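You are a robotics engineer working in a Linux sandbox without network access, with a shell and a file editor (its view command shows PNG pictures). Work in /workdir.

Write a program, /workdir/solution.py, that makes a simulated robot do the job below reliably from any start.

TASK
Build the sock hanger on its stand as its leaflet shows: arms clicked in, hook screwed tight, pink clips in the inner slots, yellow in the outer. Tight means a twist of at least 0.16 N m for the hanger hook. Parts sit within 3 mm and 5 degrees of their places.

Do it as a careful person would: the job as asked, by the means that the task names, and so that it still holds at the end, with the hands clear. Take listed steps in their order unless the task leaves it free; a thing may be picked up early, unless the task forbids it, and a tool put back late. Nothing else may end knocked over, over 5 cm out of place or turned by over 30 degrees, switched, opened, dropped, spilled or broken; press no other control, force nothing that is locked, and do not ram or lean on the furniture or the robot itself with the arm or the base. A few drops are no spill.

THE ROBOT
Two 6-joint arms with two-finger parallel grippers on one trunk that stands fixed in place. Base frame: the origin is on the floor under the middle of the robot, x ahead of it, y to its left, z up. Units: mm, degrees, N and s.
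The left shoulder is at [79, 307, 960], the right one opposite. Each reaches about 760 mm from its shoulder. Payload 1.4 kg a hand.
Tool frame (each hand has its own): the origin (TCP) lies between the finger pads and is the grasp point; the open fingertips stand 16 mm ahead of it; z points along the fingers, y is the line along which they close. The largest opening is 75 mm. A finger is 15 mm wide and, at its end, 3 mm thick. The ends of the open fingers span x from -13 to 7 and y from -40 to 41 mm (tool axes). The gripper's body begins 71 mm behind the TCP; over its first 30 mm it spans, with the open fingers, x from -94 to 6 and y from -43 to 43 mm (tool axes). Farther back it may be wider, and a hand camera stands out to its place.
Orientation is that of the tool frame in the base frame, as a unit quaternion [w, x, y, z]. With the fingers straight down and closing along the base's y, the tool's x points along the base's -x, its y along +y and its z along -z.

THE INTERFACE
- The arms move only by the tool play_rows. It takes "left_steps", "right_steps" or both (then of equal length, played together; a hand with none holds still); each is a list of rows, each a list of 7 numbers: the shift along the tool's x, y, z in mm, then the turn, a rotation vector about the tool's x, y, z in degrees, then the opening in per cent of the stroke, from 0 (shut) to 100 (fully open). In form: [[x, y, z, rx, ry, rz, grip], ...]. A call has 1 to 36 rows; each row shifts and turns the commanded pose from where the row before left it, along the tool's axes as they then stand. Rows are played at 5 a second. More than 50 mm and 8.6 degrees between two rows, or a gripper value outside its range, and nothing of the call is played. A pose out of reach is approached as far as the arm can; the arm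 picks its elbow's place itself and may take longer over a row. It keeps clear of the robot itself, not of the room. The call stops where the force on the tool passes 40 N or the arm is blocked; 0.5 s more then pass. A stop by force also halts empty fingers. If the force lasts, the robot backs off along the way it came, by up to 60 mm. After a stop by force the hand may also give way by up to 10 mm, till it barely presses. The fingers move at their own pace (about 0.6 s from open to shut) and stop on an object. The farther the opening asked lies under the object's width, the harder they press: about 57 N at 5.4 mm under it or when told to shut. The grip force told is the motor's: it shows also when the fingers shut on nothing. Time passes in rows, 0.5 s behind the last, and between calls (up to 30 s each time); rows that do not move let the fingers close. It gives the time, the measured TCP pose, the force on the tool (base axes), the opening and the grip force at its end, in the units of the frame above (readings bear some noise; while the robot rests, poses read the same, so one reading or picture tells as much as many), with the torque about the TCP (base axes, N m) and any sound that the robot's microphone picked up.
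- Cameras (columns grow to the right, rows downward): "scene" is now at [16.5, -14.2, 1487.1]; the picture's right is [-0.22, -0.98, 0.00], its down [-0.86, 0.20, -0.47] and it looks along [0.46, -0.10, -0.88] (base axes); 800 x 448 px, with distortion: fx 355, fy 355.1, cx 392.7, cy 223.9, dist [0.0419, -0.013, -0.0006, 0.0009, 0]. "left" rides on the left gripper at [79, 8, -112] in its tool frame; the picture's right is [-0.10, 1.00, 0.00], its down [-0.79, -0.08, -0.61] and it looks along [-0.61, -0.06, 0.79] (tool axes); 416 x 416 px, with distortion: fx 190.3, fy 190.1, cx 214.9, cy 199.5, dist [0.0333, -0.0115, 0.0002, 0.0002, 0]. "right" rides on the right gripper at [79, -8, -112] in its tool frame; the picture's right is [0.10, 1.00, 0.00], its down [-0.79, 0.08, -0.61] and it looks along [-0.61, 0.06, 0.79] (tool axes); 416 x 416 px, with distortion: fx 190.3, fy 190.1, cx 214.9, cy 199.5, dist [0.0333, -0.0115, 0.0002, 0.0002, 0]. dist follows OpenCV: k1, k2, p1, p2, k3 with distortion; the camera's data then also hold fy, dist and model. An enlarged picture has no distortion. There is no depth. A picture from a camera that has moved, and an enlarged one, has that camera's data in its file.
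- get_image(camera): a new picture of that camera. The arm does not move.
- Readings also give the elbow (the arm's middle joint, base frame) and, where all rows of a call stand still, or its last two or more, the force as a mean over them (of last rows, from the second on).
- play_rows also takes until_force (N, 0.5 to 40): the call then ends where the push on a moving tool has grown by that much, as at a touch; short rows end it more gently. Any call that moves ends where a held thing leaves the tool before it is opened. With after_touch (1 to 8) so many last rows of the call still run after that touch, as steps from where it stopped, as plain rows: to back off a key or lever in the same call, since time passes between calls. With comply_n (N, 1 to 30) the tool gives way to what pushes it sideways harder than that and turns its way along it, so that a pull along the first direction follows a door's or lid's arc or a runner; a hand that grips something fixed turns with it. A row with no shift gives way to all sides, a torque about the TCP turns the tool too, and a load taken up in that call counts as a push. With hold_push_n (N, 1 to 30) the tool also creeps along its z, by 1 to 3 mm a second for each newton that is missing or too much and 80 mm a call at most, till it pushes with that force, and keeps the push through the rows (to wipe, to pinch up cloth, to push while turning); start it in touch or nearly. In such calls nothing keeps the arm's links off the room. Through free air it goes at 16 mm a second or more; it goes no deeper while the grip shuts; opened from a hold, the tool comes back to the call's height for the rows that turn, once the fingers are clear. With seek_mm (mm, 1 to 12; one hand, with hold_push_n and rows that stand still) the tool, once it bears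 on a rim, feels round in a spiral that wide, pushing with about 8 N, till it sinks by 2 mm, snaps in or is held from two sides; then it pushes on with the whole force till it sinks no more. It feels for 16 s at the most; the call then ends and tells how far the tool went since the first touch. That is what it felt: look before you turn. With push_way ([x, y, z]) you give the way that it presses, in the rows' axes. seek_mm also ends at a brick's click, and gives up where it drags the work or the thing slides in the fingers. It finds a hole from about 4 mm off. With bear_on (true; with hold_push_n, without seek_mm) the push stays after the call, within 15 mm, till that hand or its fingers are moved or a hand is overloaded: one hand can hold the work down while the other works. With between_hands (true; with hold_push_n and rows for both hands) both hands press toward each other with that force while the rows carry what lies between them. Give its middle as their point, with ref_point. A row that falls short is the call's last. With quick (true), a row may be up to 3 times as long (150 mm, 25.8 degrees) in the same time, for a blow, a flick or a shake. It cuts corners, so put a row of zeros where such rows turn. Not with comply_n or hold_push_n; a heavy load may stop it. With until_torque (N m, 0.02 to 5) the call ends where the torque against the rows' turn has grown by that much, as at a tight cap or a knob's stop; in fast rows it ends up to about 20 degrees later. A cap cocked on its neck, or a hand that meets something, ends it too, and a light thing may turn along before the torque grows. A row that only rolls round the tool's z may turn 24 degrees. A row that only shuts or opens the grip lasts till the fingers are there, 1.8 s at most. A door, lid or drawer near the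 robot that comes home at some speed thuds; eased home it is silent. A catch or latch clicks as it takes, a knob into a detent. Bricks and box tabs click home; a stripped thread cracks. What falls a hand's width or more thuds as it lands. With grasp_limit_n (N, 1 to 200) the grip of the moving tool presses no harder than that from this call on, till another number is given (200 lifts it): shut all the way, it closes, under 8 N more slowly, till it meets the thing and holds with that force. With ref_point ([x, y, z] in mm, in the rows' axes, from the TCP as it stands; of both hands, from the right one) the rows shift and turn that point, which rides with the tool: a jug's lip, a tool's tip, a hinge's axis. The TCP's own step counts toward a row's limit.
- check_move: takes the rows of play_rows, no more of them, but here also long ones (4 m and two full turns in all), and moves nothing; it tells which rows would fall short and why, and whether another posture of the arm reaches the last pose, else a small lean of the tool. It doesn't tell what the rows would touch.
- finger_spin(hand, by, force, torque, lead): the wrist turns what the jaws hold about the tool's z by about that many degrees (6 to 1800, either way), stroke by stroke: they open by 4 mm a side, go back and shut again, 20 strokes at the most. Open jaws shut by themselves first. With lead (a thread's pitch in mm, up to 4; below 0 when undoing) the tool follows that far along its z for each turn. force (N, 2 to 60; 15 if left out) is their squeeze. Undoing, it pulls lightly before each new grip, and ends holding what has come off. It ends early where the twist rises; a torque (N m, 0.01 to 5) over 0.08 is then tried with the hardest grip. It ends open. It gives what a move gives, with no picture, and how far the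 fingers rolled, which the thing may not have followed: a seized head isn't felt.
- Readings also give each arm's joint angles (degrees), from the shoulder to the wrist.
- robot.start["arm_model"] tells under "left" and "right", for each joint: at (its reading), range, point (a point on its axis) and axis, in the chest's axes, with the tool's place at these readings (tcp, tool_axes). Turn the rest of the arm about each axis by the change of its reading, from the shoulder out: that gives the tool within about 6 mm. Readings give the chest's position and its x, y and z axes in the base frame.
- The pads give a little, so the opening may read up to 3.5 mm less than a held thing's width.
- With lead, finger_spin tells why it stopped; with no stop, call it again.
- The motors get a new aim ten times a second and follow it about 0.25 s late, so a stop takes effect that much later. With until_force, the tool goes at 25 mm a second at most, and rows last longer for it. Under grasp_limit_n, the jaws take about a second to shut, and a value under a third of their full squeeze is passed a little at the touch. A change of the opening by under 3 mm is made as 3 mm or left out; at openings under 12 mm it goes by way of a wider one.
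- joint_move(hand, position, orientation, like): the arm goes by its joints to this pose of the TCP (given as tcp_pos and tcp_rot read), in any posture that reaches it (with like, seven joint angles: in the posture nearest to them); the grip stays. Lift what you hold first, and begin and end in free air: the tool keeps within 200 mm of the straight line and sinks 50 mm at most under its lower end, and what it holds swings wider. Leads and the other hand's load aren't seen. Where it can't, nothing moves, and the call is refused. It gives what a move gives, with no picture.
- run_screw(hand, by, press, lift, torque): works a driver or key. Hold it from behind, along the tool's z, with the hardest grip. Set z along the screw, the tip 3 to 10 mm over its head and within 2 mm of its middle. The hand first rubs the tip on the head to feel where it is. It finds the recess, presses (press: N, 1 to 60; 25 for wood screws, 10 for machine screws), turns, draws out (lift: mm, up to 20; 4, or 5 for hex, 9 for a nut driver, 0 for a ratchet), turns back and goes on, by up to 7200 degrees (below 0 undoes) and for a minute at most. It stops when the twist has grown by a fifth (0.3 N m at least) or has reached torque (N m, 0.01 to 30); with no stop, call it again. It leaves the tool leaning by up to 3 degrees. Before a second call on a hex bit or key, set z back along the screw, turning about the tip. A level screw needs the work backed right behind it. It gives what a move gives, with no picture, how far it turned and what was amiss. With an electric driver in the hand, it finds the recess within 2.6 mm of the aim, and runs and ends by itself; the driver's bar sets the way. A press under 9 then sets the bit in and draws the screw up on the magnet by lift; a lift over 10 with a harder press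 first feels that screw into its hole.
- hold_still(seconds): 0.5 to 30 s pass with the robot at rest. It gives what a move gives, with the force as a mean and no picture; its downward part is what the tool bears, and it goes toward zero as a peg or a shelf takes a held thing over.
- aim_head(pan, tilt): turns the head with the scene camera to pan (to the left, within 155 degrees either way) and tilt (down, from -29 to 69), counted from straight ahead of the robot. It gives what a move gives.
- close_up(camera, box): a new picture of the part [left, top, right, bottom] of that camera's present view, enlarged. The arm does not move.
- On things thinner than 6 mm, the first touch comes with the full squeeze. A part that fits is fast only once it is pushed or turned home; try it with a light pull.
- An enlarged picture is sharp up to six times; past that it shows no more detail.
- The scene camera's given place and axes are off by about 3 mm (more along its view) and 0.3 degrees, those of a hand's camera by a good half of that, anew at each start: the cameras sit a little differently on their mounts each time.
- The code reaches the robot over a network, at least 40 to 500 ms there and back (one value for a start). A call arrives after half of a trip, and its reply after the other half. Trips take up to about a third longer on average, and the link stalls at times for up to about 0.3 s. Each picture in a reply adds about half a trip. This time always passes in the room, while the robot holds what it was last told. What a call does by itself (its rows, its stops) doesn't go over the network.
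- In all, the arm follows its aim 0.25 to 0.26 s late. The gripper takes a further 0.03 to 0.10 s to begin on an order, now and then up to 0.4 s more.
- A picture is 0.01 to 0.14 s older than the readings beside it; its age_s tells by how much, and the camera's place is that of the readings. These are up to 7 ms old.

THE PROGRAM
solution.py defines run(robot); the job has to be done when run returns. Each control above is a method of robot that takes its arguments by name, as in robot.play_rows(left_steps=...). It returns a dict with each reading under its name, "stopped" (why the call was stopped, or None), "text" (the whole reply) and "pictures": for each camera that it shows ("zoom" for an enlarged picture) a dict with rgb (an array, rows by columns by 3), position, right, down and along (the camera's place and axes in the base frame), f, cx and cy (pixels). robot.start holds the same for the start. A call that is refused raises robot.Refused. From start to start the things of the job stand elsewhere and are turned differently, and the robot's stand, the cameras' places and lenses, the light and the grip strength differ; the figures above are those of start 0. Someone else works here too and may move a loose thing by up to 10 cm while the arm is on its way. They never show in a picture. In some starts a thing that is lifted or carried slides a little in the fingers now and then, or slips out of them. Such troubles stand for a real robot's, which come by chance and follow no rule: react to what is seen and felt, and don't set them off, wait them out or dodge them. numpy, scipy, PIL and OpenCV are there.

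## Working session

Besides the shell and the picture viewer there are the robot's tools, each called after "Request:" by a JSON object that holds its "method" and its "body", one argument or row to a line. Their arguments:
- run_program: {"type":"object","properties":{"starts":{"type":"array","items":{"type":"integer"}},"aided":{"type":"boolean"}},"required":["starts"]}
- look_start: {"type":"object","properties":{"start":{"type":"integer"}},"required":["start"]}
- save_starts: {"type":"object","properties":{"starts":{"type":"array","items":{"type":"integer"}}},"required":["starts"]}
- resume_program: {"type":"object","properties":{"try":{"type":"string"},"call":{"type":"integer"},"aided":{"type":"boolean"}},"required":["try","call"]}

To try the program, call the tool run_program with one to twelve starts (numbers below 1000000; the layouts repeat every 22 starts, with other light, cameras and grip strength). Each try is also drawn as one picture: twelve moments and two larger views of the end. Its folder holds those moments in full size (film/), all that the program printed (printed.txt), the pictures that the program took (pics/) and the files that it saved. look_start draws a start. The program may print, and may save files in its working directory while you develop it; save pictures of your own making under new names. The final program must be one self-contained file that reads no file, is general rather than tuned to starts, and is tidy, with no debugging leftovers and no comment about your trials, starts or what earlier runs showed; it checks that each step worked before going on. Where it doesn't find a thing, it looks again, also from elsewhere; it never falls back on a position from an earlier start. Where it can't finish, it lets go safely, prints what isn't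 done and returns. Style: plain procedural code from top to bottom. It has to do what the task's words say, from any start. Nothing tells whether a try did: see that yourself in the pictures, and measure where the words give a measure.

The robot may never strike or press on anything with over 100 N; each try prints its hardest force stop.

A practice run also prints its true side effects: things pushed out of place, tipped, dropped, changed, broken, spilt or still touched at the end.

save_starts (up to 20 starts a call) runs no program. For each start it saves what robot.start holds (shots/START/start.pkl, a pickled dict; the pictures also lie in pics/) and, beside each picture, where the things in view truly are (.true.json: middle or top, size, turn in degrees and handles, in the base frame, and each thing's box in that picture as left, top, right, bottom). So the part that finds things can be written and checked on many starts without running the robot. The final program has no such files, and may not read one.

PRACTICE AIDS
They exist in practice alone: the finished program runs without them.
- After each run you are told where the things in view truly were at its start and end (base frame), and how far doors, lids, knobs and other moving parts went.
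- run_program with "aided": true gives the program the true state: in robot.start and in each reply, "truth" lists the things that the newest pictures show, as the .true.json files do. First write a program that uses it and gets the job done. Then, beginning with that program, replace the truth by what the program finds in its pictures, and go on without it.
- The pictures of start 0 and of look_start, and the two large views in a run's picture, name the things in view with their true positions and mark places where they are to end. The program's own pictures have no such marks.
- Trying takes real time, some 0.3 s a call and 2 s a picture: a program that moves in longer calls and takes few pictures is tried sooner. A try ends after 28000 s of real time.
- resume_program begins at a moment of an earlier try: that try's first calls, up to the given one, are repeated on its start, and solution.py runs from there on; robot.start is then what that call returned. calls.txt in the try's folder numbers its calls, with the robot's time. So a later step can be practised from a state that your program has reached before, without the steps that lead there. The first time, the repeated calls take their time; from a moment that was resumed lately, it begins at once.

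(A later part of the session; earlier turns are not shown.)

```bash
cd /workdir; cat src/25_kit* src/30_fit*
```

```text
# ---------------------------------------------------------------- the parts of the kit
# rests: a part's frames over a spot of the table, one for each way in which it can lie there.
# grips: the tool's frames in the part's frame, by heading and tilt; fine tells which leave the part untouched.
# odd: grips that only serve to move a part which lies awkwardly.

TABLE, HUB_TOP = 720.0, 809.5
TILTS = np.arange(-160, 161, 5)
ODD_THICK, ODD_WIDE = (3, 17), 27


def resting(shape, middle, up, height=0):
    up = unit(up)
    axis = np.cross(up, UP) if abs(up[2]) < 0.9999 else (1, 0, 0)
    frame = pose(turn=unit(axis) * np.degrees(np.arccos(up[2]))) @ pose(-np.array(middle))
    return raised(frame, height - apply(frame, shape[0][:, :3])[:, 2].min())


def part(shape, middle, ups, gap=1.6):
    return dict(shape=shape, bulk=cloud(shape, gap), points=cloud(shape, 2.2 * gap), middle=np.array(middle, float),
                rests=[resting(shape, middle, up[:3], *up[3:]) for up in ups])


def tumbled(kit, axis, rolls):
    """A part's frames where it has fallen on other things, with its long axis sloping or lifted off the table."""
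    slopes = [(slope, 0) for slope in range(-60, 61, 12)] + list(itertools.product(range(-24, 25, 12), (15, 30, 45, 100)))
    return [resting(kit["shape"], kit["middle"], np.roll(rot((roll, 0, 0)) @ rot((0, slope, 0)) @ UP, axis), height)
            for roll in rolls for slope, height in slopes]


def pinch(spot, heading, tilt):
    """The tool's pose with the fingertips' middle on a spot, but no part of them over 5.5 mm below it."""
    tool = tool_pose(spot, heading, tilt) @ pose((0, 0, -12))
    return raised(tool, max(0, spot[2] - 5.5 - apply(tool, [(5.5, 0, 16), (-6, 0, 16)])[:, 2].min()))


def untouched(shape, frames, width):
    """For each grip, whether the hand, opened so wide, is clear of the part."""
    solids, points = [solid(corners) for corners in hand_parts(width)], shape[0][::4, :3]
    return np.array([min(depth_in(p, solids[:2]).min(), depth_in(p, solids[2:]).min() - 4) > 0
                     for p in (apply(inv(grip), points) for grip in frames)])


def grips(shape, spot, headings, thick, wide):
    """Grips on a spot where the part is so thick; the fingers come so wide apart."""
    frames = np.array([[pinch(spot, heading, tilt) for tilt in TILTS] for heading in headings])
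    return dict(grips=frames, fine=np.array([untouched(shape, row, thick + 0.8) for row in frames]),
                spot=np.array(spot, float), thick=(thick - 4, thick + 1.5), wide=wide)


def odd_grips(shape, stretches, step):
    """Grips from all round on thin stretches, each of which runs along its frame's x."""
    frames = np.array([stretch @ pose(turn=(roll, 0, 0)) @ pinch((0, 0, 1.5), heading, tilt) for stretch in stretches
                       for roll in range(0, 360, step) for heading in (0, 180) for tilt in range(-36, 61, 12)])
    return frames[untouched(shape, frames, ODD_THICK[1]) & untouched(shape, frames, ODD_WIDE)]


def squared(kind, grip):
    """A grip as it is once an arm has turned its flat sides to the pads."""
    roll = wrap(bearing(grip[1:3, 1]), 90) * (kind == "arm")
    return pose((0, 0, 4.5), (-roll, 0, 0)) @ pose((0, 0, -4.5)) @ grip


KIT = dict(arm=dict(part(ARM, (75, 0, 0), [(0, 0, 1, 7.2), (-0.098, 0, 1), (0, 0, -1), (0, 1, 0), (0, -1, 0)]),
                    **grips(ARM, (27, 0, 8.3), (0, 180), 12, 28),
                    odd=odd_grips(ARM, [pose((x, 0, 4.5)) for x in (25, 50, 100)], 15)),
           hook=dict(part(HOOK, (0, 0, 10), [(0, 0, 1), (0.29, -0.94, -0.19), (0.29, 0.94, -0.19)]),
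                     **grips(HOOK, (0, 0, 8.2), range(0, 360, 10), 38, 64), odd=odd_grips(HOOK, [pose((0, 0, 71.5))], 15)),
           pink=dict(part(CLIP, (0, 0, -30), [(0, 1, -0.02), (1, 0, -0.07)]),
                     **grips(CLIP, (0, 0, 8.2), range(0, 360, 5), 13, 28),
                     odd=odd_grips(CLIP, [pose((0, 0, z), (0, 90, 0)) for z in (-38, -52, -66)], 18)),
           block=part(BLOCK, (0, 0, 0), [(0, 0, 1)], 3.5))
KIT["yellow"] = KIT["pink"]
FALLEN = dict(arm=tumbled(KIT["arm"], 0, range(0, 360, 45)), hook=tumbled(KIT["hook"], 2, range(0, 360, 30)),
              pink=tumbled(KIT["pink"], 2, range(0, 180, 45)), yellow=tumbled(KIT["pink"], 2, range(0, 180, 45)))
COUNTS = dict(arm=6, hook=1, pink=6, yellow=6)
HUB_POINTS = cloud(joined(HUB, STAND), 1.8)

# ---------------------------------------------------------------- fitting shapes to pictures
# "view" is a shape's frame in the camera's frame; "cover" lists solids, in the camera's frame, that may hide it.

def hidden(points, eye, solids, margin):
    hit = np.zeros(len(points), bool)
    ways = eye - points
    for planes in solids:
        depth, rate = points @ planes[:, :3].T + planes[:, 3] - margin, ways @ planes[:, :3].T
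        cross = -depth / np.where(rate == 0, 1e-9, rate)
        hit |= np.where(rate < 0, cross, 0).max(1).clip(0) < np.where(rate >= 0, cross, 1).min(1).clip(None, 1)
    return hit


def in_sight(picture, shape, view, cover=(), border=4):
    """The edge points that should show: their rows, spots and normals in the picture."""
    edges = shape[0]
    eye = inv(view)[:3, 3]
    ways = eye - edges[:, :3]
    ways /= np.linalg.norm(ways, axis=1)[:, None]
    a, b = (ways * edges[:, 6:9]).sum(1), (ways * edges[:, 9:12]).sum(1)
    points = apply(view, edges[:, :3])
    rows = np.flatnonzero(((a * b < 0) | ((edges[:, 12] == 0) & (np.minimum(a, b) > 0.15))) & (points[:, 2] > 20))
    spots = pixels(picture, points[rows])
    rows = rows[((spots > border) & (spots < np.array(picture["rgb"].shape[1::-1]) - border)).all(1)]
    rows = rows[~hidden(edges[rows, :3], eye, shape[1], -0.15)]
    rows = rows[~hidden(points[rows], np.zeros(3), cover, 1.0)]
    spots = pixels(picture, points[rows])
    along = pixels(picture, apply(view, edges[rows, :3] + 0.3 * edges[rows, 3:6])) - spots
    length = np.linalg.norm(along, axis=1)
    plain = length * points[rows, 2] > 0.06 * picture["f"]
    return rows[plain], spots[plain], (along[plain] / length[plain, None])[:, ::-1] * (-1, 1)


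def toned(picture):
    """The picture smoothed, with its dark parts lifted."""
    if "toned" not in picture:
        picture["toned"] = 14 * np.sqrt(cv2.GaussianBlur(picture["rgb"].astype(np.float32), (0, 0), 0.8) + 20)
    return picture["toned"]


def nearest_edges(picture, spots, normals, span):
    """How far along its normal each spot is from an edge of the picture, and that edge's weight."""
    steps = np.arange(-span - 1, span + 1.01, 0.5)
    profile = 0
    for side in (-1.5, 0, 1.5):
        grid = ((spots + side * normals[:, ::-1] * (1, -1))[:, None] + steps[None, :, None] * normals[:, None]).astype(np.float32)
        profile = profile + cv2.remap(toned(picture), grid[..., 0], grid[..., 1], cv2.INTER_LINEAR, borderMode=cv2.BORDER_REPLICATE) / 3
    slope, steps = np.linalg.norm(profile[:, 2:] - profile[:, :-2], axis=2), steps[1:-1]
    peaks = (slope[:, 1:-1] >= slope[:, :-2]) & (slope[:, 1:-1] > slope[:, 2:])
    merit = peaks * np.minimum(slope[:, 1:-1], 18) * np.exp(-(steps[1:-1] / span) ** 2)
    i, j = np.arange(len(spots)), merit.argmax(1) + 1
    a, b, c = slope[i, j - 1], slope[i, j], slope[i, j + 1]
    offsets = steps[j] + np.clip(0.25 * (a - c) / np.minimum(a - 2 * b + c, -1e-6), -0.5, 0.5)
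    return offsets, np.clip((b - 2) / 8, 0, 1) * (merit.max(1) > 0)


def refine(picture, shape, view, cover=(), give=(10, 10, 10, 6, 6, 6), spans=(8, 6, 4, 3, 2, 2)):
    """Pulls a shape onto the picture's edges; give is how far (mm, degrees) it may be from view.

    Returns the new view, the share of its edges found, their count and the fit's information matrix."""
    step, stiffness = np.zeros(6), np.diag(1 / np.array(give, float) ** 2)
    for span in spans:
        now = nudged(view, step)
        rows, spots, normals = in_sight(picture, shape, now, cover)
        if len(rows) < 12:
            return dict(view=view, share=0.0, count=0, info=np.zeros((6, 6)))
        offsets, weights = nearest_edges(picture, spots, normals, span)
        points = shape[0][rows, :3]
        slopes = np.array([((pixels(picture, apply(nudged(view, step + d), points)) - spots) * normals).sum(1) / 0.01
                           for d in np.eye(6) * 0.01]).T
        change, scale = np.zeros(6), max(0.5, span / 4)
        for k in range(8):
            trust = 0.3 * weights / (1 + ((slopes @ change - offsets) / (scale * (3 if k < 2 else 1))) ** 2)
            info = slopes.T @ (slopes * trust[:, None])
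            change = np.linalg.solve(info + stiffness, slopes.T @ (trust * offsets) - stiffness @ step)
        step = step + change
    share = float(np.mean((abs(slopes @ change - offsets) < 1.2) & (weights > 0.15)))
    return dict(view=nudged(view, step), share=share, count=len(rows), info=info)


def edge_maps(picture, shrink):
    """For eight directions, how plainly the shrunk picture has an edge across each."""
    key = ("maps", shrink)
    if key not in picture:
        small = cv2.resize(toned(picture), None, fx=1 / shrink, fy=1 / shrink, interpolation=cv2.INTER_AREA)
        dx, dy = cv2.Sobel(small, cv2.CV_32F, 1, 0) / 4, cv2.Sobel(small, cv2.CV_32F, 0, 1) / 4
        slope = np.array([np.linalg.norm(dx * np.cos(a) + dy * np.sin(a), axis=2) for a in np.arange(8) * np.pi / 8], np.float32)
        plain = np.clip((slope - 2 * np.roll(slope, 4, 0) - 2) / 25, 0, 1)
        picture[key] = np.array([cv2.GaussianBlur(m, (0, 0), 1.0) for m in plain - 0.5 * plain.mean(0)])
    return picture[key]


def slide(picture, shape, view, cover, reach, shrink):
    """The best of all sideways shifts of a view, up to reach pixels: its merit and the shifted view."""
    rows, spots, normals = in_sight(picture, shape, view, cover, -reach / 2)
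    if len(rows) < 12:
        return -1.0, view
    pick = np.linspace(0, len(rows) - 1, min(len(rows), 240)).astype(int)
    n = int(reach / shrink) + 1
    maps = np.pad(edge_maps(picture, shrink), ((0, 0), (2 * n + 2,) * 2, (2 * n + 2,) * 2))
    cells = np.round((spots[pick] + 0.5) / shrink - 0.5).astype(int) + n + 2
    ways = np.round(np.arctan2(normals[pick, 1], normals[pick, 0]) * 8 / np.pi).astype(int) % 8
    merit = sum(maps[k, y:y + 2 * n + 1, x:x + 2 * n + 1] for k, (x, y) in zip(ways, cells)) / len(pick)
    shift = (np.array(np.unravel_index(merit.argmax(), merit.shape)[::-1]) - n) * shrink
    middle = apply(view, shape[0][rows, :3]).mean(0)
    way = rays(picture, pixels(picture, middle) + shift)[0]
    return float(merit.max() * np.sqrt(len(rows))), pose(unit(way) * size(middle) - middle) @ view


def search(picture, shape, views, reach, cover=(), give=(10, 10, 10, 6, 6, 6), grain=1.2):
    """The best fit among several guessed views, each of which may be off sideways by reach (mm)."""
    scale = picture["f"] / apply(views[0], shape[0][:, :3].mean(0))[2]
    shrink = int(np.clip(round(grain * scale), 1, 8))
    tries = sorted((slide(picture, shape, v, cover, reach * scale, shrink) for v in views), key=lambda t: -t[0])
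    spans = [s for s in (12, 8, 6, 4) if s <= 2 * shrink + 2] + [3, 3, 2, 2]
    fits = [refine(picture, shape, view, cover, give, spans) for _, view in tries[:2 + len(tries) // 8]]
    return max(fits, key=lambda fit: (fit["share"] - 0.3) * fit["count"])
```

```bash
cd /workdir; cat src/40_move* src/50_start*
```

```text
# ---------------------------------------------------------------- where the hands truly are
# Each arm's errors: six joint offsets, the shoulder's shift (3) and lean (2), the camera's turn (3).

USUAL_ERRORS = np.array([0, 0, 0, 0, 0, 0, 2.1, 0, -2.2, 0, -1.0, 0, 0, 0])
ERROR_SPREAD = np.array([1, 0.6, 0.7, 2.5, 1.5, 2.5, 8, 5, 3, 0.15, 0.3, 0.15, 0.15, 0.15])
DEAD_BAND = np.array([0.05, 0.22, 0.1, 0.2, 0.23, 0.25])

now = {}


class Trouble(Exception):
    """A step that did not work out."""


def footing(hand, errors):
    return pose(shoulder(hand) + errors[6:9], (*errors[9:11], 0)) @ pose(-shoulder(hand))


def true_pose(hand, reading, errors=None):
    errors = now["errors"][hand] if errors is None else errors
    q = joints_for(hand, reading)
    return footing(hand, errors) @ links(hand, q + errors[:6] + sag(hand, q))[-1] @ inv(links(hand, q)[-1]) @ reading


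def reading_for(hand, tool):
    """What the motors will read when the tool is truly at this pose."""
    errors = now["errors"][hand]
    tool = inv(footing(hand, errors)) @ tool
    q = joints_for(hand, tool)
    return links(hand, q - errors[:6] - sag(hand, q))[-1] @ inv(links(hand, q)[-1]) @ tool


def reserve(hand, tool):
    """Degrees left to a joint's limit or mm to the trunk, for one pose or many; below zero it is out of reach."""
    errors = now["errors"][hand]
    q = joints_for(hand, inv(footing(hand, errors)) @ tool) - errors[:6]
    ahead = (tool[..., 0, :] @ np.array([(-44, 0, -166, 1), (-44, 0, -100, 1), (79, 0, -112, 1)]).T - (240, 246, 188)).min(-1)
    return np.minimum(np.minimum(q - JOINT_LOW, JOINT_HIGH - q).min(-1), ahead)


def where(hand):
    return true_pose(hand, read_pose(now["reply"], hand))


def mount(hand, errors=None):
    """The hand's camera in its tool's frame."""
    return now["mount"][hand] @ pose(turn=(now["errors"][hand] if errors is None else errors)[11:14])


def learn_from(hand, fit):
    """Adds a sight of the hub to what is known of an arm's errors."""
    noise = np.linalg.inv(fit["info"] + 1e-6 * np.eye(6)) + np.diag([0.6, 0.6, 0.4, 0.07, 0.07, 0.12]) ** 2
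    sights = now["sights"][hand]
    sights.append((read_pose(now["reply"], hand), fit["view"], now["hub"], np.linalg.cholesky(np.linalg.inv(noise)).T))

    def misses(errors):
        return np.concatenate([weigh @ between(view, inv(true_pose(hand, reading, errors) @ mount(hand, errors)) @ hub)
                               for reading, view, hub, weigh in sights])

    errors = now["errors"][hand]
    slopes = np.array([(misses(errors + d) - misses(errors)) / 0.01 for d in np.eye(14) * 0.01]).T
    for _ in range(4):
        miss = misses(errors)
        trust = np.repeat(1 / (1 + (miss.reshape(-1, 6) ** 2).sum(1) / 25), 6) if len(sights) > 3 else np.ones(len(miss))
        errors = errors - np.linalg.solve(slopes.T @ (slopes * trust[:, None]) + np.diag(ERROR_SPREAD ** -2.0),
                                          slopes.T @ (trust * miss) + (errors - USUAL_ERRORS) / ERROR_SPREAD ** 2)
    now["errors"][hand] = errors


# ---------------------------------------------------------------- moving

def opening(hand):
    return now["reply"][hand + "_opening"]


def force(hand):
    return np.array(now["reply"][hand + "_wrist_force"], float)


def play(hand, steps, **options):
    """Plays steps (tool axes) and tells whether all of them were played."""
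    rows = [[*map(float, step), float(np.clip(now["width"][hand] / 0.75, 0, 100))] for step in steps]
    for i in range(0, len(rows), 36):
        now["reply"] = now["robot"].play_rows(**{hand + "_steps": rows[i:i + 36]}, **options)
        if now["reply"]["stopped"] or "out of reach" in now["reply"]["text"]:
            return False
    return True


def steps_along(start, poses, pace, turn):
    steps = []
    for end in poses:
        whole = between(start, end)
        count = max(1, int(np.ceil(max(size(whole[:3]) / pace, size(whole[3:]) / turn))))
        frames = [nudged(start, whole * i / count) for i in range(count + 1)]
        steps += [between(a, b) for a, b in zip(frames, frames[1:])]
        start = end
    return steps


def move(hand, *poses, pace=40, turn=8, rest=1, **options):
    """Takes the tool through true poses and tells whether it got there. The command leads each joint by its friction."""
    aims = [read_pose(now["reply"], hand)] + [reading_for(hand, p) for p in poses]
    q = joints_for(hand, np.array(aims))
    lead = np.clip(3 * (q[-1] - q[-2]), -DEAD_BAND, DEAD_BAND)
    start, aims[-1] = links(hand, q[0] + now["slack"][hand])[-1], links(hand, q[-1] + lead)[-1]
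    done = play(hand, steps_along(start, aims[1:], pace, turn) + [np.zeros(6)] * rest, **options)
    lag = q[-1] - joints_for(hand, read_pose(now["reply"], hand))
    now["slack"][hand] = (lead + 0.5 * lag * (abs(lag).max() < 2.5)) * done
    return done or not now["reply"]["stopped"] and abs(between(where(hand), poses[-1])).max() < 4


def wind(hand, angle, **options):
    """Swings the tool clockwise about the hub's axis, in steps that do not strain against what it holds."""
    start, axis, count = where(hand), now["hub"][:3, 3], int(abs(angle) / 6) + 1
    aims = [reading_for(hand, swung(start, axis, angle * i / count)) for i in range(count + 1)]
    now["slack"][hand] = np.zeros(6)
    return play(hand, steps_along(aims[0], aims[1:], 40, 8) + [np.zeros(6)], **options)


def settle(hand, target, within=0.6, tries=5):
    """In free air: works off what the soft joints leave between the tool and its target."""
    for _ in range(tries):
        miss = between(where(hand), target)
        if size(miss[:3]) < within and size(miss[3:]) < within:
            break
        move(hand, target, pace=20)


def set_width(hand, width, rest=4, **options):
    now["width"][hand] = width
    play(hand, [np.zeros(6)] * rest, **options)


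# ---------------------------------------------------------------- looking

def close_up(camera, points, margin=6):
    """An enlarged picture that holds points given in the camera's frame."""
    lens = now["lens"][camera]
    frame = np.array(lens["rgb"].shape[1::-1], float)
    spots = pixels(lens, points[points[:, 2] > 20]).clip(0, frame)
    box = frame * np.clip(np.max((np.ptp(spots, axis=0) + 2 * margin) / frame), 1 / 6, 1)
    corner = np.clip((spots.min(0) + spots.max(0) - box) / 2, 0, frame - box)
    return now["robot"].close_up(camera=camera, box=[int(round(v)) for v in (*corner, *(corner + box))])["pictures"]["zoom"]


def eye_of(camera):
    return now["scene"] if camera == "scene" else where(camera) @ mount(camera)


def own_fingers(hand):
    return [solid(corners) @ mount(hand) for corners in hand_parts(opening(hand))[:3]]


def sight(camera, shape, guesses, reach, give, cover=(), focus=None):
    """Fits a shape near its guessed frames, off by up to reach (mm); cover lists solids in the base frame."""
    eye = eye_of(camera)
    views = [inv(eye) @ guess for guess in guesses]
    points = np.vstack([apply(view, shape[0][::5, :3] if focus is None else focus) for view in views])
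    if np.median(points[:, 2]) < 40:
        return dict(frame=guesses[0], view=views[0], share=0.0, count=0, info=np.zeros((6, 6)))
    picture = close_up(camera, points, 3 + reach * now["lens"][camera]["f"] / np.median(points[:, 2]))
    cover = [part @ eye for part in cover] + (own_fingers(camera) if camera in HANDS else [])
    fit = search(picture, shape, views, reach, cover, give)
    return dict(fit, frame=eye @ fit["view"], picture=picture, cover=cover)


# ---------------------------------------------------------------- getting ready

def rest_pose(hand):
    return tool_pose((250, 480 * SIDE[hand], 1010), 10 * SIDE[hand], 10)


def overhead(picture, height, cell):
    """The scene picture redrawn as a plan of the level at this height; rows run along x."""
    x, y = np.meshgrid(np.arange(150, 850, cell), np.arange(-520, 520, cell), indexing="ij")
    spots = pixels(picture, apply(inv(picture["eye"]), np.c_[x.ravel(), y.ravel(), np.full(x.size, height)]))
    spots = spots.reshape(*x.shape, 2).astype(np.float32)
    return cv2.remap(picture["rgb"], spots[..., 0], spots[..., 1], cv2.INTER_LINEAR), np.dstack([x, y])


def find_hub(picture):
    plan, places = overhead(picture, HUB_TOP, 2.0)
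    x, y = np.meshgrid(np.arange(-22, 23) * 2.0, np.arange(-22, 23) * 2.0, indexing="ij")
    scores = []
    for yaw in range(0, 60, 10):
        angle, radius = np.radians(wrap(np.degrees(np.arctan2(y, x)) - yaw, 60)), np.hypot(x, y)
        face = (radius < 38) & ~((abs(radius * np.cos(angle) - 24) < 9.3) & (abs(radius * np.sin(angle)) < 6.4))
        scores.append(cv2.matchTemplate(plan.min(2).astype(np.float32), cv2.GaussianBlur(face.astype(np.float32), (0, 0), 1),
                                        cv2.TM_CCOEFF_NORMED))
    scores, shape = np.array(scores), joined(HUB, STAND)
    for _ in range(4):
        k, i, j = np.unravel_index(scores.argmax(), scores.shape)
        scores[:, max(0, i - 15):i + 15, max(0, j - 15):j + 15] = -1
        view = inv(now["scene"]) @ spin(10 * k, (*places[i + 22, j + 22], HUB_TOP))
        fit = search(close_up("scene", apply(view, shape[0][:, :3])), shape, [view, view @ spin(5), view @ spin(-5)], 10,
                     give=(10, 10, 0.01, 0.01, 0.01, 6))
        hub = now["scene"] @ fit["view"]
        if fit["share"] > 0.55:
            way = hub[:3, 3] - now["scene"][:3, 3]
            return spin(bearing(hub[:3, 0]), hub[:3, 3] + way * (HUB_TOP - hub[2, 3]) / way[2])
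    raise Trouble("the hub was not found")


def find_mount(hand):
    """Finds where the hand's camera sits from its picture of the open fingertips against the wall."""
    given = now["mount"][hand]
    for heading, tilt in ((0, 55), (-25, 62), (-10, 30)):
        move(hand, tool_pose((330, 480 * SIDE[hand], 1030), heading * SIDE[hand], tilt), rest=2)
        shape = fingertip_shape(opening(hand))
        picture = close_up(hand, apply(inv(given), shape[0][:, :3]), 12)
        fit = search(picture, shape, [pose((0, 0, d)) @ inv(given) for d in (-6, -3, 0, 3, 6)], 6,
                     give=(4, 4, 4, 0.05, 0.05, 0.05), grain=0.6)
        if fit["share"] > 0.8:
            now["mount"][hand] = pose(inv(fit["view"])[:3, 3], given[:3, :3])
            return


def sight_hub(hand, reach, shape, cover=()):
    """Fits the hub in the hand's camera, where it may be off by reach (mm)."""
    view = inv(eye_of(hand)) @ now["hub"]
    picture = close_up(hand, apply(view, shape[0][:, :3]), 4 + reach * now["lens"][hand]["f"] / view[2, 3])
    give = np.array([1, 1, 1, 0.4, 0.4, 0.4]) * min(reach, 10)
    return search(picture, shape, [view], reach, own_fingers(hand) + list(cover), give)


def learn_arm(hand):
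    """Views the hub from several postures to learn how the arm truly stands."""
    hub, shape = now["hub"][:3, 3], joined(HUB, STAND)
    outward = bearing(hub - shoulder(hand))
    for around, back, height, swing, tilt in ((0, 130, 130, 0, 20), (0, 70, 90, 25, 30), (25, 150, 90, 45, 0), (50, 100, 110, -10, 10),
                                              (-20, 90, 90, -20, 45), (-25, 160, 80, -45, -5), (-50, 110, 110, 5, 20)):
        way = outward + around
        target = tool_pose(hub + rot((0, 0, way)) @ (-back, 0, height), way + swing, tilt)
        while reserve(hand, target) < 8:
            target = pose(rot((0, 0, outward)) @ (-10, 0, 0)) @ target
        move(hand, target, rest=2)
        for reach in ((45, 4) if len(now["sights"][hand]) < 1 else (15,) if len(now["sights"][hand]) < 3 else (8,)):
            fit = sight_hub(hand, reach, shape)
            if fit["share"] > 0.65:
                learn_from(hand, fit)
    if len(now["sights"][hand]) < 4:
        raise Trouble("the %s hand's camera does not make out the hub" % hand)
    move(hand, rest_pose(hand))


def get_ready(robot):
    start = robot.start
    now.update(robot=robot, reply=start, lens=start["pictures"], width={h: 75 for h in HANDS}, sights={h: [] for h in HANDS},
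               errors={h: USUAL_ERRORS for h in HANDS}, slack={h: np.zeros(6) for h in HANDS},
               twist=0.0, tight=0, moves=0, nudges=0, built={}, things=[], shunned=[], missed=[], holding=None,
               mount={h: inv(read_pose(start, h)) @ camera_pose(start["pictures"][h]) for h in HANDS})
    for hand in HANDS:
        find_mount(hand)
        move(hand, rest_pose(hand))
    now["reply"] = robot.aim_head(pan=0, tilt=55)
    picture = robot.get_image(camera="scene")["pictures"]["scene"]
    now["scene"] = picture["eye"] = camera_pose(picture)
    now["hub"], now["overview"] = find_hub(picture), picture
    u, v = spots_of(picture, now["hub"][:3, 3])[0]
    now["white"] = np.percentile(picture["rgb"][v - 10:v + 11, u - 10:u + 11], 85, axis=(0, 1))
    for hand in HANDS:
        learn_arm(hand)
```

```bash
cd /workdir; cat src/55_world* src/60_survey*
```

```text
# ---------------------------------------------------------------- what stands where
# A thing or a stop is a dict: kind, frame and site ("table", "hole", "pocket", "stud" or "slot").
# On the hanger it also has a name, and local: its frame in the hub's frame.

SLOT_RADIUS, PLAY = dict(pink=76, yellow=125), 5.7
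CELL, CORNER, MARGINS = 2.0, np.array([-100.0, -760.0]), (2, 6, 12, 20)


def among(thing, things):
    return any(thing is other for other in things)


def hanger():
    return now["hub"] @ spin(now["twist"])


def on_hanger(kind, k, yaw=0):
    """The k-th place for a kind of part, with the part turned there by yaw."""
    site, place = dict(arm=("pocket", (0, 0, 0)), hook=("stud", (0, 0, 17.3))).get(kind) or ("slot", (SLOT_RADIUS[kind], 0, 9))
    local = spin(60 * k) @ spin(yaw, place)
    return dict(kind=kind, site=site, name=(kind, k), local=local, frame=hanger() @ local)


def slot_way(stop):
    """The direction in which a slot is open."""
    return (hanger() @ spin(60 * stop["name"][1]))[:3, :3] @ (0, -1, 0)


def perches(frame, stop):
    """A clip's frame, and as it may hang with its head on the ramps at the slot's mouth."""
    return [pose(frame[:3, 3], rot(np.cross(slot_way(stop), UP) * tilt) @ frame[:3, :3]) for tilt in (0, 8, 16, -8)]


def frame_of(thing):
    return hanger() @ thing["local"] if "local" in thing else thing["frame"]


def points_of(thing):
    return apply(frame_of(thing), KIT[thing["kind"]]["bulk"])


def hanger_points():
    hung = list(now["built"].values()) + [thing for thing in now["things"] if "local" in thing]
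    return np.vstack([apply(hanger(), HUB_POINTS)] + [points_of(thing) for thing in hung])


def reliefs(*without, more=()):
    """Maps of how high things stand, with every thing widened by each of the margins."""
    things = [dict(kind="block", frame=now["block"]), *now["things"], *now["built"].values(), *more]
    points = np.vstack([now["clutter"], apply(hanger(), HUB_POINTS)]
                       + [points_of(thing) for thing in things if not among(thing, without)])
    points = points[np.argsort(points[:, 2])]
    relief = np.full((560, 760), TABLE, np.float32)
    relief[cells(points)] = points[:, 2].clip(TABLE)
    relief[:105, 200:560] = 1400
    return np.array([cv2.dilate(relief, disc(int(margin / CELL))) for margin in MARGINS])


def cells(points):
    index = ((points[..., :2] - CORNER) / CELL).astype(int)
    return index[..., 0].clip(0, 559), index[..., 1].clip(0, 759)


@functools.lru_cache(None)
def hand_points(width):
    """Points on the hand's skin, those of the fingertips first, and how many these are."""
    parts = hand_parts(width)
    tips = np.vstack([skin(corners[:8], 4.5) for corners in parts[:2]])
    others = np.vstack([skin(corners, gap) for corners, gap in zip(parts, (11, 11, 14, 28, 11, 14))])
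    return np.vstack([tips, others[others[:, 2] < -11]]).astype(np.float32), len(tips)


def room(hand, tools, width, maps, load=()):
    """For each pose: 0 if the hand or its load touches something, up to 3 if all is well clear."""
    points, tips = hand_points(round(width))
    points = np.vstack([points, np.reshape(load, (-1, 3))]).astype(np.float32)
    points = points @ tools[:, :3, :3].transpose(0, 2, 1).astype(np.float32) + tools[:, None, :3, 3].astype(np.float32)
    q = np.radians(joints_for(hand, tools))
    swing, pitch = -SIDE[hand] * q[:, 0], q[:, 1:4].sum(1) - np.pi
    ahead = np.c_[np.cos(swing) * np.cos(pitch), np.sin(swing) * np.cos(pitch), -np.sin(pitch)]
    wrist = (tools @ inv(FLANGE))[:, :3, 3]
    points = np.concatenate([points, np.stack([wrist + ahead * d - 35 * UP for d in (40, 70, 100)], 1)], 1)
    where_, height = cells(points), points[..., 2]
    gaps = [height - relief[where_] for relief in maps]
    above_table = height[:, tips:].min(1) - TABLE
    return np.sum([(gaps[k][:, :tips].min(1) > -2.5) & (gaps[k + 1][:, tips:].min(1) > MARGINS[k + 1] - 3)
                   & (above_table > 5) for k in range(3)], axis=0)


def effort(hand, tools, width, maps, lift=20, side=None):
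    """How awkward each pose is, with the way there from above and from the side; infinite where it cannot be had.

    Poses count as awkward where the hand's camera has no clear view, and near one that has failed."""
    ways = [tools] if side is None else [tools, pose(side) @ tools]
    spare = np.min([reserve(hand, way) for way in ways + [raised(ways[-1], lift)]], axis=0)
    rows, cost = np.flatnonzero(spare > 3), np.full(len(tools), np.inf)
    if len(rows):
        space = np.min([room(hand, way[rows], width, maps) for way in ways], axis=0)
        line = np.moveaxis(tools[rows, :3] @ np.linspace((79, 0, -112, 1), (16, 0, -13, 1), 14).T, 1, 2)
        blind = (line[..., 2] < maps[1][cells(line)] + 8).any(1)
        cost[rows] = (np.maximum(0, 25 - spare[rows]) / 11) ** 2 + np.array([np.inf, 4, 1, 0])[space] + 2 * blind
    for tool in (tool for other, tool in now["shunned"] if other == hand):
        cost += 6 * (np.linalg.norm(tools[:, :3, 3] - tool[:3, 3], axis=1) < 15) * ((tools[:, :3, :3] * tool[:3, :3]).sum((1, 2)) > 2.9)
    return cost


def easiest(tools, width, maps, extra=0):
    """The hand and the index of the least awkward of some poses."""
    cost = np.array([effort(hand, tools, width, maps) + extra for hand in HANDS])
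    if cost.min() == np.inf:
        raise Trouble("no hand has room there")
    return HANDS[cost.min(1).argmin()], cost.min(0).argmin()


def from_hub(points):
    return np.linalg.norm(points[..., :2] - now["hub"][:2, 3], axis=-1)


def on_ground(points):
    """Which points are over the part of the table that belongs to the kit."""
    x, y, _ = apply(inv(now["table"]), points).T
    return (x > -300) & (x < 200) & (y > -290) & (y < 380)


def built_shape():
    """The hub with the roots of its arms, in the hub's frame."""
    root = ARM[0][ARM[0][:, 0] < 62], ARM[1]
    return joined(HUB, *[placed(root, spin(60 * k)) for kind, k in now["built"] if kind == "arm"])


def around(camera, frame, *without):
    """The solids of what may hide a frame from a camera: hub, block and the parts near the line of sight."""
    start = frame[:3, 3]
    line = start + unit(eye_of(camera)[:3, 3] - start) * np.arange(0, 160, 25)[:, None]
    near = [thing for thing in now["things"] + list(now["built"].values()) if not among(thing, without)
            and np.linalg.norm(points_of(thing)[::9, None] - line, axis=2).min() < 45]
    shapes = [placed(KIT[thing["kind"]]["shape"], frame_of(thing)) for thing in near]
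    return joined(placed(BLOCK, now["block"]), placed(HUB, hanger()), *shapes)[1]


# ---------------------------------------------------------------- finding the things on the table

def panorama(camera):
    """One sharp picture, put together from nine enlarged ones and toned like the first overview of the table."""
    plain = dict(now["robot"].get_image(camera=camera)["pictures"][camera], eye=eye_of(camera))
    zoom, lower = (4, 40) if camera == "scene" else (3, -1)
    frame = np.array(plain["rgb"].shape[1::-1])
    middle, half = frame // 2 + (0, lower), frame // (2 * zoom)
    width, height = zoom * (6 * half - 28)
    whole = dict(f=zoom * plain["f"], cx=width / 2 + zoom * (plain["cx"] - middle[0]), cy=height / 2 + zoom * (plain["cy"] - middle[1]),
                 rgb=np.zeros((height, width, 3), np.uint8), eye=plain["eye"], camera=camera)
    spots = (np.indices((20, 10)).T.reshape(-1, 2) + 0.5) * frame / (20, 10)
    ground = on_level(plain, spots / (1, 1 + (camera in HANDS)), TABLE)
    ground = ground[np.argsort(from_hub(ground))[:80]]
    tone = np.median(shades_at(now["overview"], spots_of(now["overview"], ground)) / shades_at(plain, spots_of(plain, ground)), 0)
    for place in itertools.product((-1, 0, 1), repeat=2):
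        centre = middle + place * (2 * half - 8)
        tile = now["robot"].close_up(camera=camera, box=[*map(int, centre - half), *map(int, centre + half)])["pictures"]["zoom"]
        gain = np.median(shades_at(plain, spots_of(plain, apply(plain["eye"], 99 * rays(tile, spots)))) / shades_at(tile, spots.astype(int)), 0)
        k = whole["f"] / tile["f"]
        fit_in = np.array([[k, 0, whole["cx"] - k * tile["cx"]], [0, k, whole["cy"] - k * tile["cy"]]])
        cv2.warpAffine((tile["rgb"] * gain * tone).clip(0, 255).astype(np.uint8), fit_in, (int(width), int(height)), whole["rgb"],
                       borderMode=cv2.BORDER_TRANSPARENT)
    return whole


def ramp(value, low, high):
    return np.clip((value - low) / (high - low), 0, 1)


def tints(rgb):
    """For each colour of the kit, how plainly each pixel has it."""
    hue, rich, bright = cv2.split(cv2.cvtColor((rgb / now["white"]).astype(np.float32), cv2.COLOR_RGB2HSV))
    plain = ramp(rich * bright, 0.07, 0.14) * ramp(rich, 0.25, 0.4)
    return dict(arm=plain * ramp(abs(hue - 186), 30, 18), pink=plain * ramp(abs(hue - 332), 28, 18),
                yellow=plain * ramp(abs(hue - 50), 13, 9), wood=plain * ramp(abs(hue - 25), 20, 14),
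                hook=ramp(bright, 0.45, 0.65) * ramp(rich, 0.3, 0.2))


def shrunk(picture, times):
    return dict(picture, f=picture["f"] / times, cx=(picture["cx"] + 0.5) / times - 0.5, cy=(picture["cy"] + 0.5) / times - 0.5,
                rgb=cv2.resize(picture["rgb"], None, fx=1 / times, fy=1 / times, interpolation=cv2.INTER_AREA))


def cropped(picture, points, margin):
    spots = spots_of(picture, points)
    (u0, v0), (u1, v1) = np.maximum(spots.min(0) - margin, 0), spots.max(0) + margin
    return dict(f=picture["f"], cx=picture["cx"] - u0, cy=picture["cy"] - v0, rgb=picture["rgb"][v0:v1, u0:u1])


def stamp(picture, points, grow=0):
    """Marks where points of the base frame show in a picture."""
    mark = np.zeros(picture["rgb"].shape[:2], np.float32)
    mark[tuple(spots_of(picture, points).T[::-1])] = 1
    return cv2.dilate(mark, np.ones((2 * grow + 1,) * 2))


def ground_of(picture):
    """For each pixel, its place on the table's level."""
    height, width = picture["rgb"].shape[:2]
    return on_level(picture, np.indices((width, height)).T.reshape(-1, 2), TABLE).reshape(height, width, 3)


def disc(radius):
    return cv2.getStructuringElement(cv2.MORPH_ELLIPSE, (2 * radius + 1,) * 2)


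def best_matches(small, tint, spot, bulk, rests, reach, step):
    """Lays a thing's outline, at each rest and turn, over the colour near a spot; the best come first."""
    matches, to_camera, tint, near = [], inv(small["eye"]), np.pad(tint, 300), disc(reach)
    for k, rest in enumerate(rests):
        points = apply(rest, bulk)
        level = TABLE + points[:, 2].mean()
        here = on_level(small, [spot], level)[0]
        for yaw in range(0, 360, step):
            ground = spin(yaw, (*here[:2], TABLE))
            spots = np.round(pixels(small, apply(to_camera @ ground, points)) - spot).clip(-200, 200).astype(int)
            corner = spots.min(0) - 4
            inside = np.zeros(np.ptp(spots, axis=0)[::-1] + 9, np.float32)
            inside[spots[:, 1] - corner[1], spots[:, 0] - corner[0]] = 1
            rim = cv2.dilate(inside, np.ones((7, 7))) - inside
            u, v = spot + corner - reach + 300
            merit = near * cv2.matchTemplate(tint[v:v + len(rim) + 2 * reach, u:u + len(rim.T) + 2 * reach],
                                             inside / inside.sum() - rim / rim.sum(), cv2.TM_CCORR)
            there = on_level(small, [spot - reach + np.unravel_index(merit.argmax(), merit.shape)[::-1]], level)[0]
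            matches.append((merit.max(), k, pose(there - here) @ ground))
    return sorted(matches, key=lambda match: -match[0])


def standing_out(tint, blur):
    return cv2.GaussianBlur(tint, (0, 0), blur) - 1.3 * cv2.GaussianBlur(tint, (0, 0), 3 * blur)


def best_fit(picture, kind, rests, matches, step):
    """Tries the good matches, one for each rest and rough turn, on the sharp picture's edges."""
    tried, best, eye, flat = [], (0, 0.0, None), picture["eye"], rests is KIT[kind]["rests"]
    for merit, k, ground in matches:
        yaw = bearing(ground[:3, 0])
        if merit > max(0.25, matches[0][0] - 0.15) and all(k != j or abs(wrap(yaw - other)) > 2.5 * step for j, other in tried):
            tried.append((k, yaw))
            shape = placed(KIT[kind]["shape"], rests[k])
            cover = [part @ eye for part in around(picture["camera"], ground)] if kind != "block" else []
            fit = search(cropped(picture, apply(ground, shape[0][:, :3]), 30), shape,
                         [inv(eye) @ ground @ spin(step * d) for d in (0, -0.4, 0.4)], 4, cover,
                         (5, 5, 0.01, 0.7, 0.7, 5) if flat else (6, 6, 6, 8, 8, 5))
            share = fit["share"] * min(1, fit["count"] / 110)
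            best = max(best, (share + 0.3 * merit, share, eye @ fit["view"] @ rests[k]), key=lambda entry: entry[0])
            if len(tried) > (9 if flat else 45) or best[1] < 0.35 and len(tried) > (3 if flat else 9):
                break
    return best[1:]


def find_lying(picture, small, tint, area, kind, rests, tries):
    """Yields the frames of things of a kind that lie in an area, wherever its colour stands out."""
    bulk = KIT[kind]["bulk"]
    blur, reach, step = dict(arm=(4, 32, 8), hook=(5, 14, 15), block=(16, 70, 4)).get(kind, (3, 22, 10))
    seeds = standing_out(tint, blur) * area
    while tries and seeds.max() > 0.12:
        seed = np.array(np.unravel_index(seeds.argmax(), seeds.shape)[::-1])
        _, k, ground = best_matches(small, tint, seed, bulk, KIT[kind]["rests"][:2], reach, step)[0]
        spot = spots_of(small, apply(ground @ KIT[kind]["rests"][k], KIT[kind]["middle"]))[0]
        share, frame = best_fit(picture, kind, rests, best_matches(small, tint, spot, bulk, rests, 12, step), step)
        print("   lying", picture["camera"], kind, seed, round(float(seeds.max()), 2), round(share, 2), *[] if frame is None else (frame[:3, 3].round(), frame[2, :3]))
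        if share > 0.6 and not (picture["camera"] == "scene" and missed(frame)):
            yield frame
            tint = tint * (1 - stamp(small, apply(frame, bulk), 2))
            seeds = np.minimum(seeds, standing_out(tint, blur))
        else:
            tries -= 1
            cv2.circle(seeds, tuple(map(int, seed)), reach // 2 + 6, 0, -1)


def missed(frame):
    """Whether a hand has twice found nothing where the scene camera shows a part."""
    return sum(size(frame[:3, 3] - place) < 8 for place in now["missed"]) > 1


def unfound(kind):
    return COUNTS[kind] - sum(thing["kind"] == kind for thing in now["things"] + list(now["built"].values()))


def known_in(small):
    """Marks the hanger and the parts that have been found."""
    return stamp(small, np.vstack([hanger_points()] + [points_of(thing) for thing in now["things"]]), 2)


def find_parts(picture, small, area, fallen):
    """Seeks in a picture the parts that are still unfound, lying flat or fallen anyhow."""
    tint = tints(small["rgb"])
    for kind in COUNTS:
        rests, tries = (FALLEN[kind], 2) if fallen else (KIT[kind]["rests"], 15)
        for frame in itertools.islice(find_lying(picture, small, tint[kind] * (1 - known_in(small)), area, kind, rests, tries), unfound(kind)):
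            now["things"].append(dict(kind=kind, frame=frame, site="table", fallen=fallen))


def find_standing(small, tint, block, unseen):
    """Which clips stand in which holes of the block: the choice that best explains the colours."""
    bulk = KIT["pink"]["bulk"]
    frames = sorted((block @ hole for hole in HOLES), key=lambda f: -size(f[:3, 3] - now["scene"][:3, 3]))
    marks = np.array([stamp(small, apply(f, bulk[bulk[:, 2] > -50])) > 0 for f in frames])
    area = marks.any(0) & (unseen == 0)
    seen, marks = np.c_[tint["pink"][area], tint["yellow"][area]], marks[:, area]
    looks, kinds = {None: (0, 0), "pink": (1, 0), "yellow": (0, 1)}, [None] * len(frames)

    def misfit(choice):
        drawn = np.zeros_like(seen)
        for mark, kind in zip(marks, choice):
            drawn[mark & bool(kind)] = looks[kind]
        return ((drawn - seen) ** 2).sum()

    for i in list(range(len(frames)))[::-1] * 3:
        kinds[i] = min(looks, key=lambda kind: misfit(kinds[:i] + [kind] + kinds[i + 1:]))
    return [dict(kind=kind, frame=frame, site="hole") for kind, frame in zip(kinds, frames) if kind and not missed(frame)]


def find_leaflet(small, large, places):
    """Where the leaflet shows, and its frame: it is the large white patch nearest to the hub."""
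    away = np.linalg.norm(places - now["hub"][:3, 3], axis=2)
    labels = cv2.connectedComponents(large * (away < 450))[1]
    if not labels.any():
        raise Trouble("the leaflet was not found")
    patch = labels == labels.flat[np.where(labels > 0, away, np.inf).argmin()]
    hull = cv2.convexHull(cv2.findNonZero(patch.astype(np.uint8)))[:, 0]
    corners = places[hull[:, 1], hull[:, 0]]
    runs = np.roll(corners, -1, 0) - corners
    i = np.argmax([np.cross(run, UP) @ unit(corner + run / 2 - now["hub"][:3, 3]) for corner, run in zip(corners, runs)])
    foot = spin(bearing(-runs[i]), corners[i] + runs[i] / 2)
    views = [inv(now["scene"]) @ foot @ spin(turn) @ pose((x, 0, 0)) for x in range(-105, 106, 15) for turn in (-4, -2, 0, 2, 4)]
    fit = search(small, LEAFLET, views, 8, give=(10, 10, 0.01, 0.01, 0.01, 3))
    print("   leaflet", round(fit["share"], 2), fit["count"], between(foot, now["scene"] @ fit["view"]))
    return cv2.fillConvexPoly(large * 0, hull, 1), now["scene"] @ fit["view"]


def other_leaflets(places):
    """The frames of leaflets that stand beside the kit's, from the places of their white."""
    x, y, _ = apply(inv(now["table"]), places).T
    sides = [(side, (x > 50) & (x < 260) & (side * y > 300)) for side in (1, -1)]
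    return [now["table"] @ spin(-90, (x[near].min(), side * (abs(y[near]).min() + 205), TABLE - HUB_TOP))
            for side, near in sides if near.sum() > 200]


def check_hanger(picture):
    """Notes the hanger's twist, and forgets the parts that are no longer seen on it."""
    def fit(shape, frames, cover, give):
        return search(cropped(picture, apply(frames[0], shape[0][:, :3]), 60), shape, [inv(now["scene"]) @ f for f in frames], 2,
                      [part @ now["scene"] for part in cover], give)

    whole = joined(HUB, *[placed(ARM, thing["local"]) for thing in now["built"].values() if thing["kind"] == "arm"])
    hub = fit(whole, [now["hub"] @ spin(turn) for turn in np.arange(-9, 8, 1.5)], (), (1, 1, 0.1, 0.5, 0.5, 2))
    if hub["share"] < 0.45:
        raise Trouble("the hanger is not seen on its stand")
    now["twist"] = between(now["hub"], now["scene"] @ hub["view"])[5]
    for thing in [thing for thing in now["things"] if "local" in thing] + list(now["built"].values()):
        frames = [frame_of(thing) @ spin(turn) for turn in (range(0, 360, 15) if thing["kind"] == "hook" else (0,))]
        seen = fit(KIT[thing["kind"]]["shape"], frames, around("scene", frames[0], thing), (1.5, 1.5, 1, 1, 1, 3))
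        print("   check", thing["name"], round(seen["share"], 2), seen["count"], between(frames[0], now["scene"] @ seen["view"]))
        if seen["share"] < 0.4:
            now["built"].pop(thing["name"], None)
            now["things"] = [other for other in now["things"] if other is not thing]
        elif thing["kind"] == "hook":
            thing["local"] = thing["local"] @ spin(bearing((inv(frames[0]) @ now["scene"] @ seen["view"])[:3, 0]))


def look_again(suspects):
    """Seeks the unfound parts with the hands' cameras: at some suspect places first, then from all round the hanger."""
    ring = [apply(now["table"], (x, y, TABLE - HUB_TOP)) for x, y in ((-110, 0), (-30, 130), (-30, -130), (-220, -140), (-220, 140), (0, 300))]
    ways = np.array([(heading, tilt, back) for heading in range(-120, 121, 15) for tilt in range(-15, 35, 15) for back in (130, 170)])
    for spot, aside in [(spot, aside) for spot in suspects for aside in (0, 70, -70)] + [(spot, 0) for spot in ring]:
        if not any(map(unfound, COUNTS)):
            break
        tools = np.array([tool_pose(spot, heading, tilt) @ pose((-12, 0, -back)) for heading, tilt, back in ways])
        inward = bearing(now["hub"][:3, 3] - spot) + aside
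        try:
            hand, i = easiest(tools, 75, reliefs(), (wrap(ways[:, 0] - inward) / 40) ** 2 + ((ways[:, 1] - 10) / 25) ** 2 + ways[:, 2] / 40)
        except Trouble:
            continue
        approach(hand, tools[i], 75)
        picture = panorama(hand)
        small = shrunk(picture, 4)
        near = np.linalg.norm(ground_of(small) - picture["eye"][:3, 3], axis=2) < 480
        find_parts(picture, small, near * (1 - stamp(small, apply(now["leaflet"], LEAFLET_POINTS), 3)), True)


def survey():
    """Looks over the table anew: what is in its place, where the other parts are and what else is in the way."""
    for hand in HANDS:
        park(hand)
    picture = panorama("scene")
    if now["built"]:
        check_hanger(picture)
    small = shrunk(picture, 3)
    tint, places, hanger = tints(small["rgb"]), ground_of(small), stamp(small, hanger_points(), 2)
    large = cv2.morphologyEx((tint["hook"] * (1 - hanger) > 0.5).astype(np.uint8), cv2.MORPH_CLOSE, disc(5))
    large = cv2.morphologyEx(large, cv2.MORPH_OPEN, disc(14))
    leaflet, now["leaflet"] = find_leaflet(small, large, places)
    now["table"] = max((now["hub"] @ spin(30 + 60 * k) for k in range(6)), key=lambda frame: frame[:3, 0] @ now["leaflet"][:3, 1])
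    walls = [apply(easel, LEAFLET_POINTS) for easel in [now["leaflet"]] + other_leaflets(places[large > leaflet])]
    area = (from_hub(places) < 560) * (places[..., 0] > 130)
    filled = (tint["wood"] + tint["pink"] + tint["yellow"]) * (1 - hanger)
    block = next(find_lying(picture, small, filled, area, "block", KIT["block"]["rests"], 15), None)
    if block is None:
        raise Trouble("the block of clips was not found")
    now["block"], area = block, area * (1 - leaflet)
    now["things"] = find_standing(small, tint, block, hanger) + [thing for thing in now["things"] if "local" in thing]
    find_parts(picture, small, area, False)
    unknown = 1 - known_in(small)
    wood = tint["wood"] * unknown * (1 - stamp(small, apply(block, KIT["block"]["bulk"]), 3)) * area
    wood = on_level(small, np.argwhere(cv2.morphologyEx(wood, cv2.MORPH_OPEN, disc(1)) > 0.5)[:, ::-1], TABLE + 15)
    now["clutter"] = np.vstack([*walls, wood, wood[~on_ground(wood)] + 20 * UP])
    likely = area * (1 + on_ground(places.reshape(-1, 3)).reshape(area.shape))
    blots = [standing_out(tint[kind] * unknown, 4) * likely for kind in COUNTS if unfound(kind)]
    look_again([on_level(small, [np.unravel_index(blot.argmax(), blot.shape)[::-1]], TABLE + 20)[0] for blot in blots])
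```

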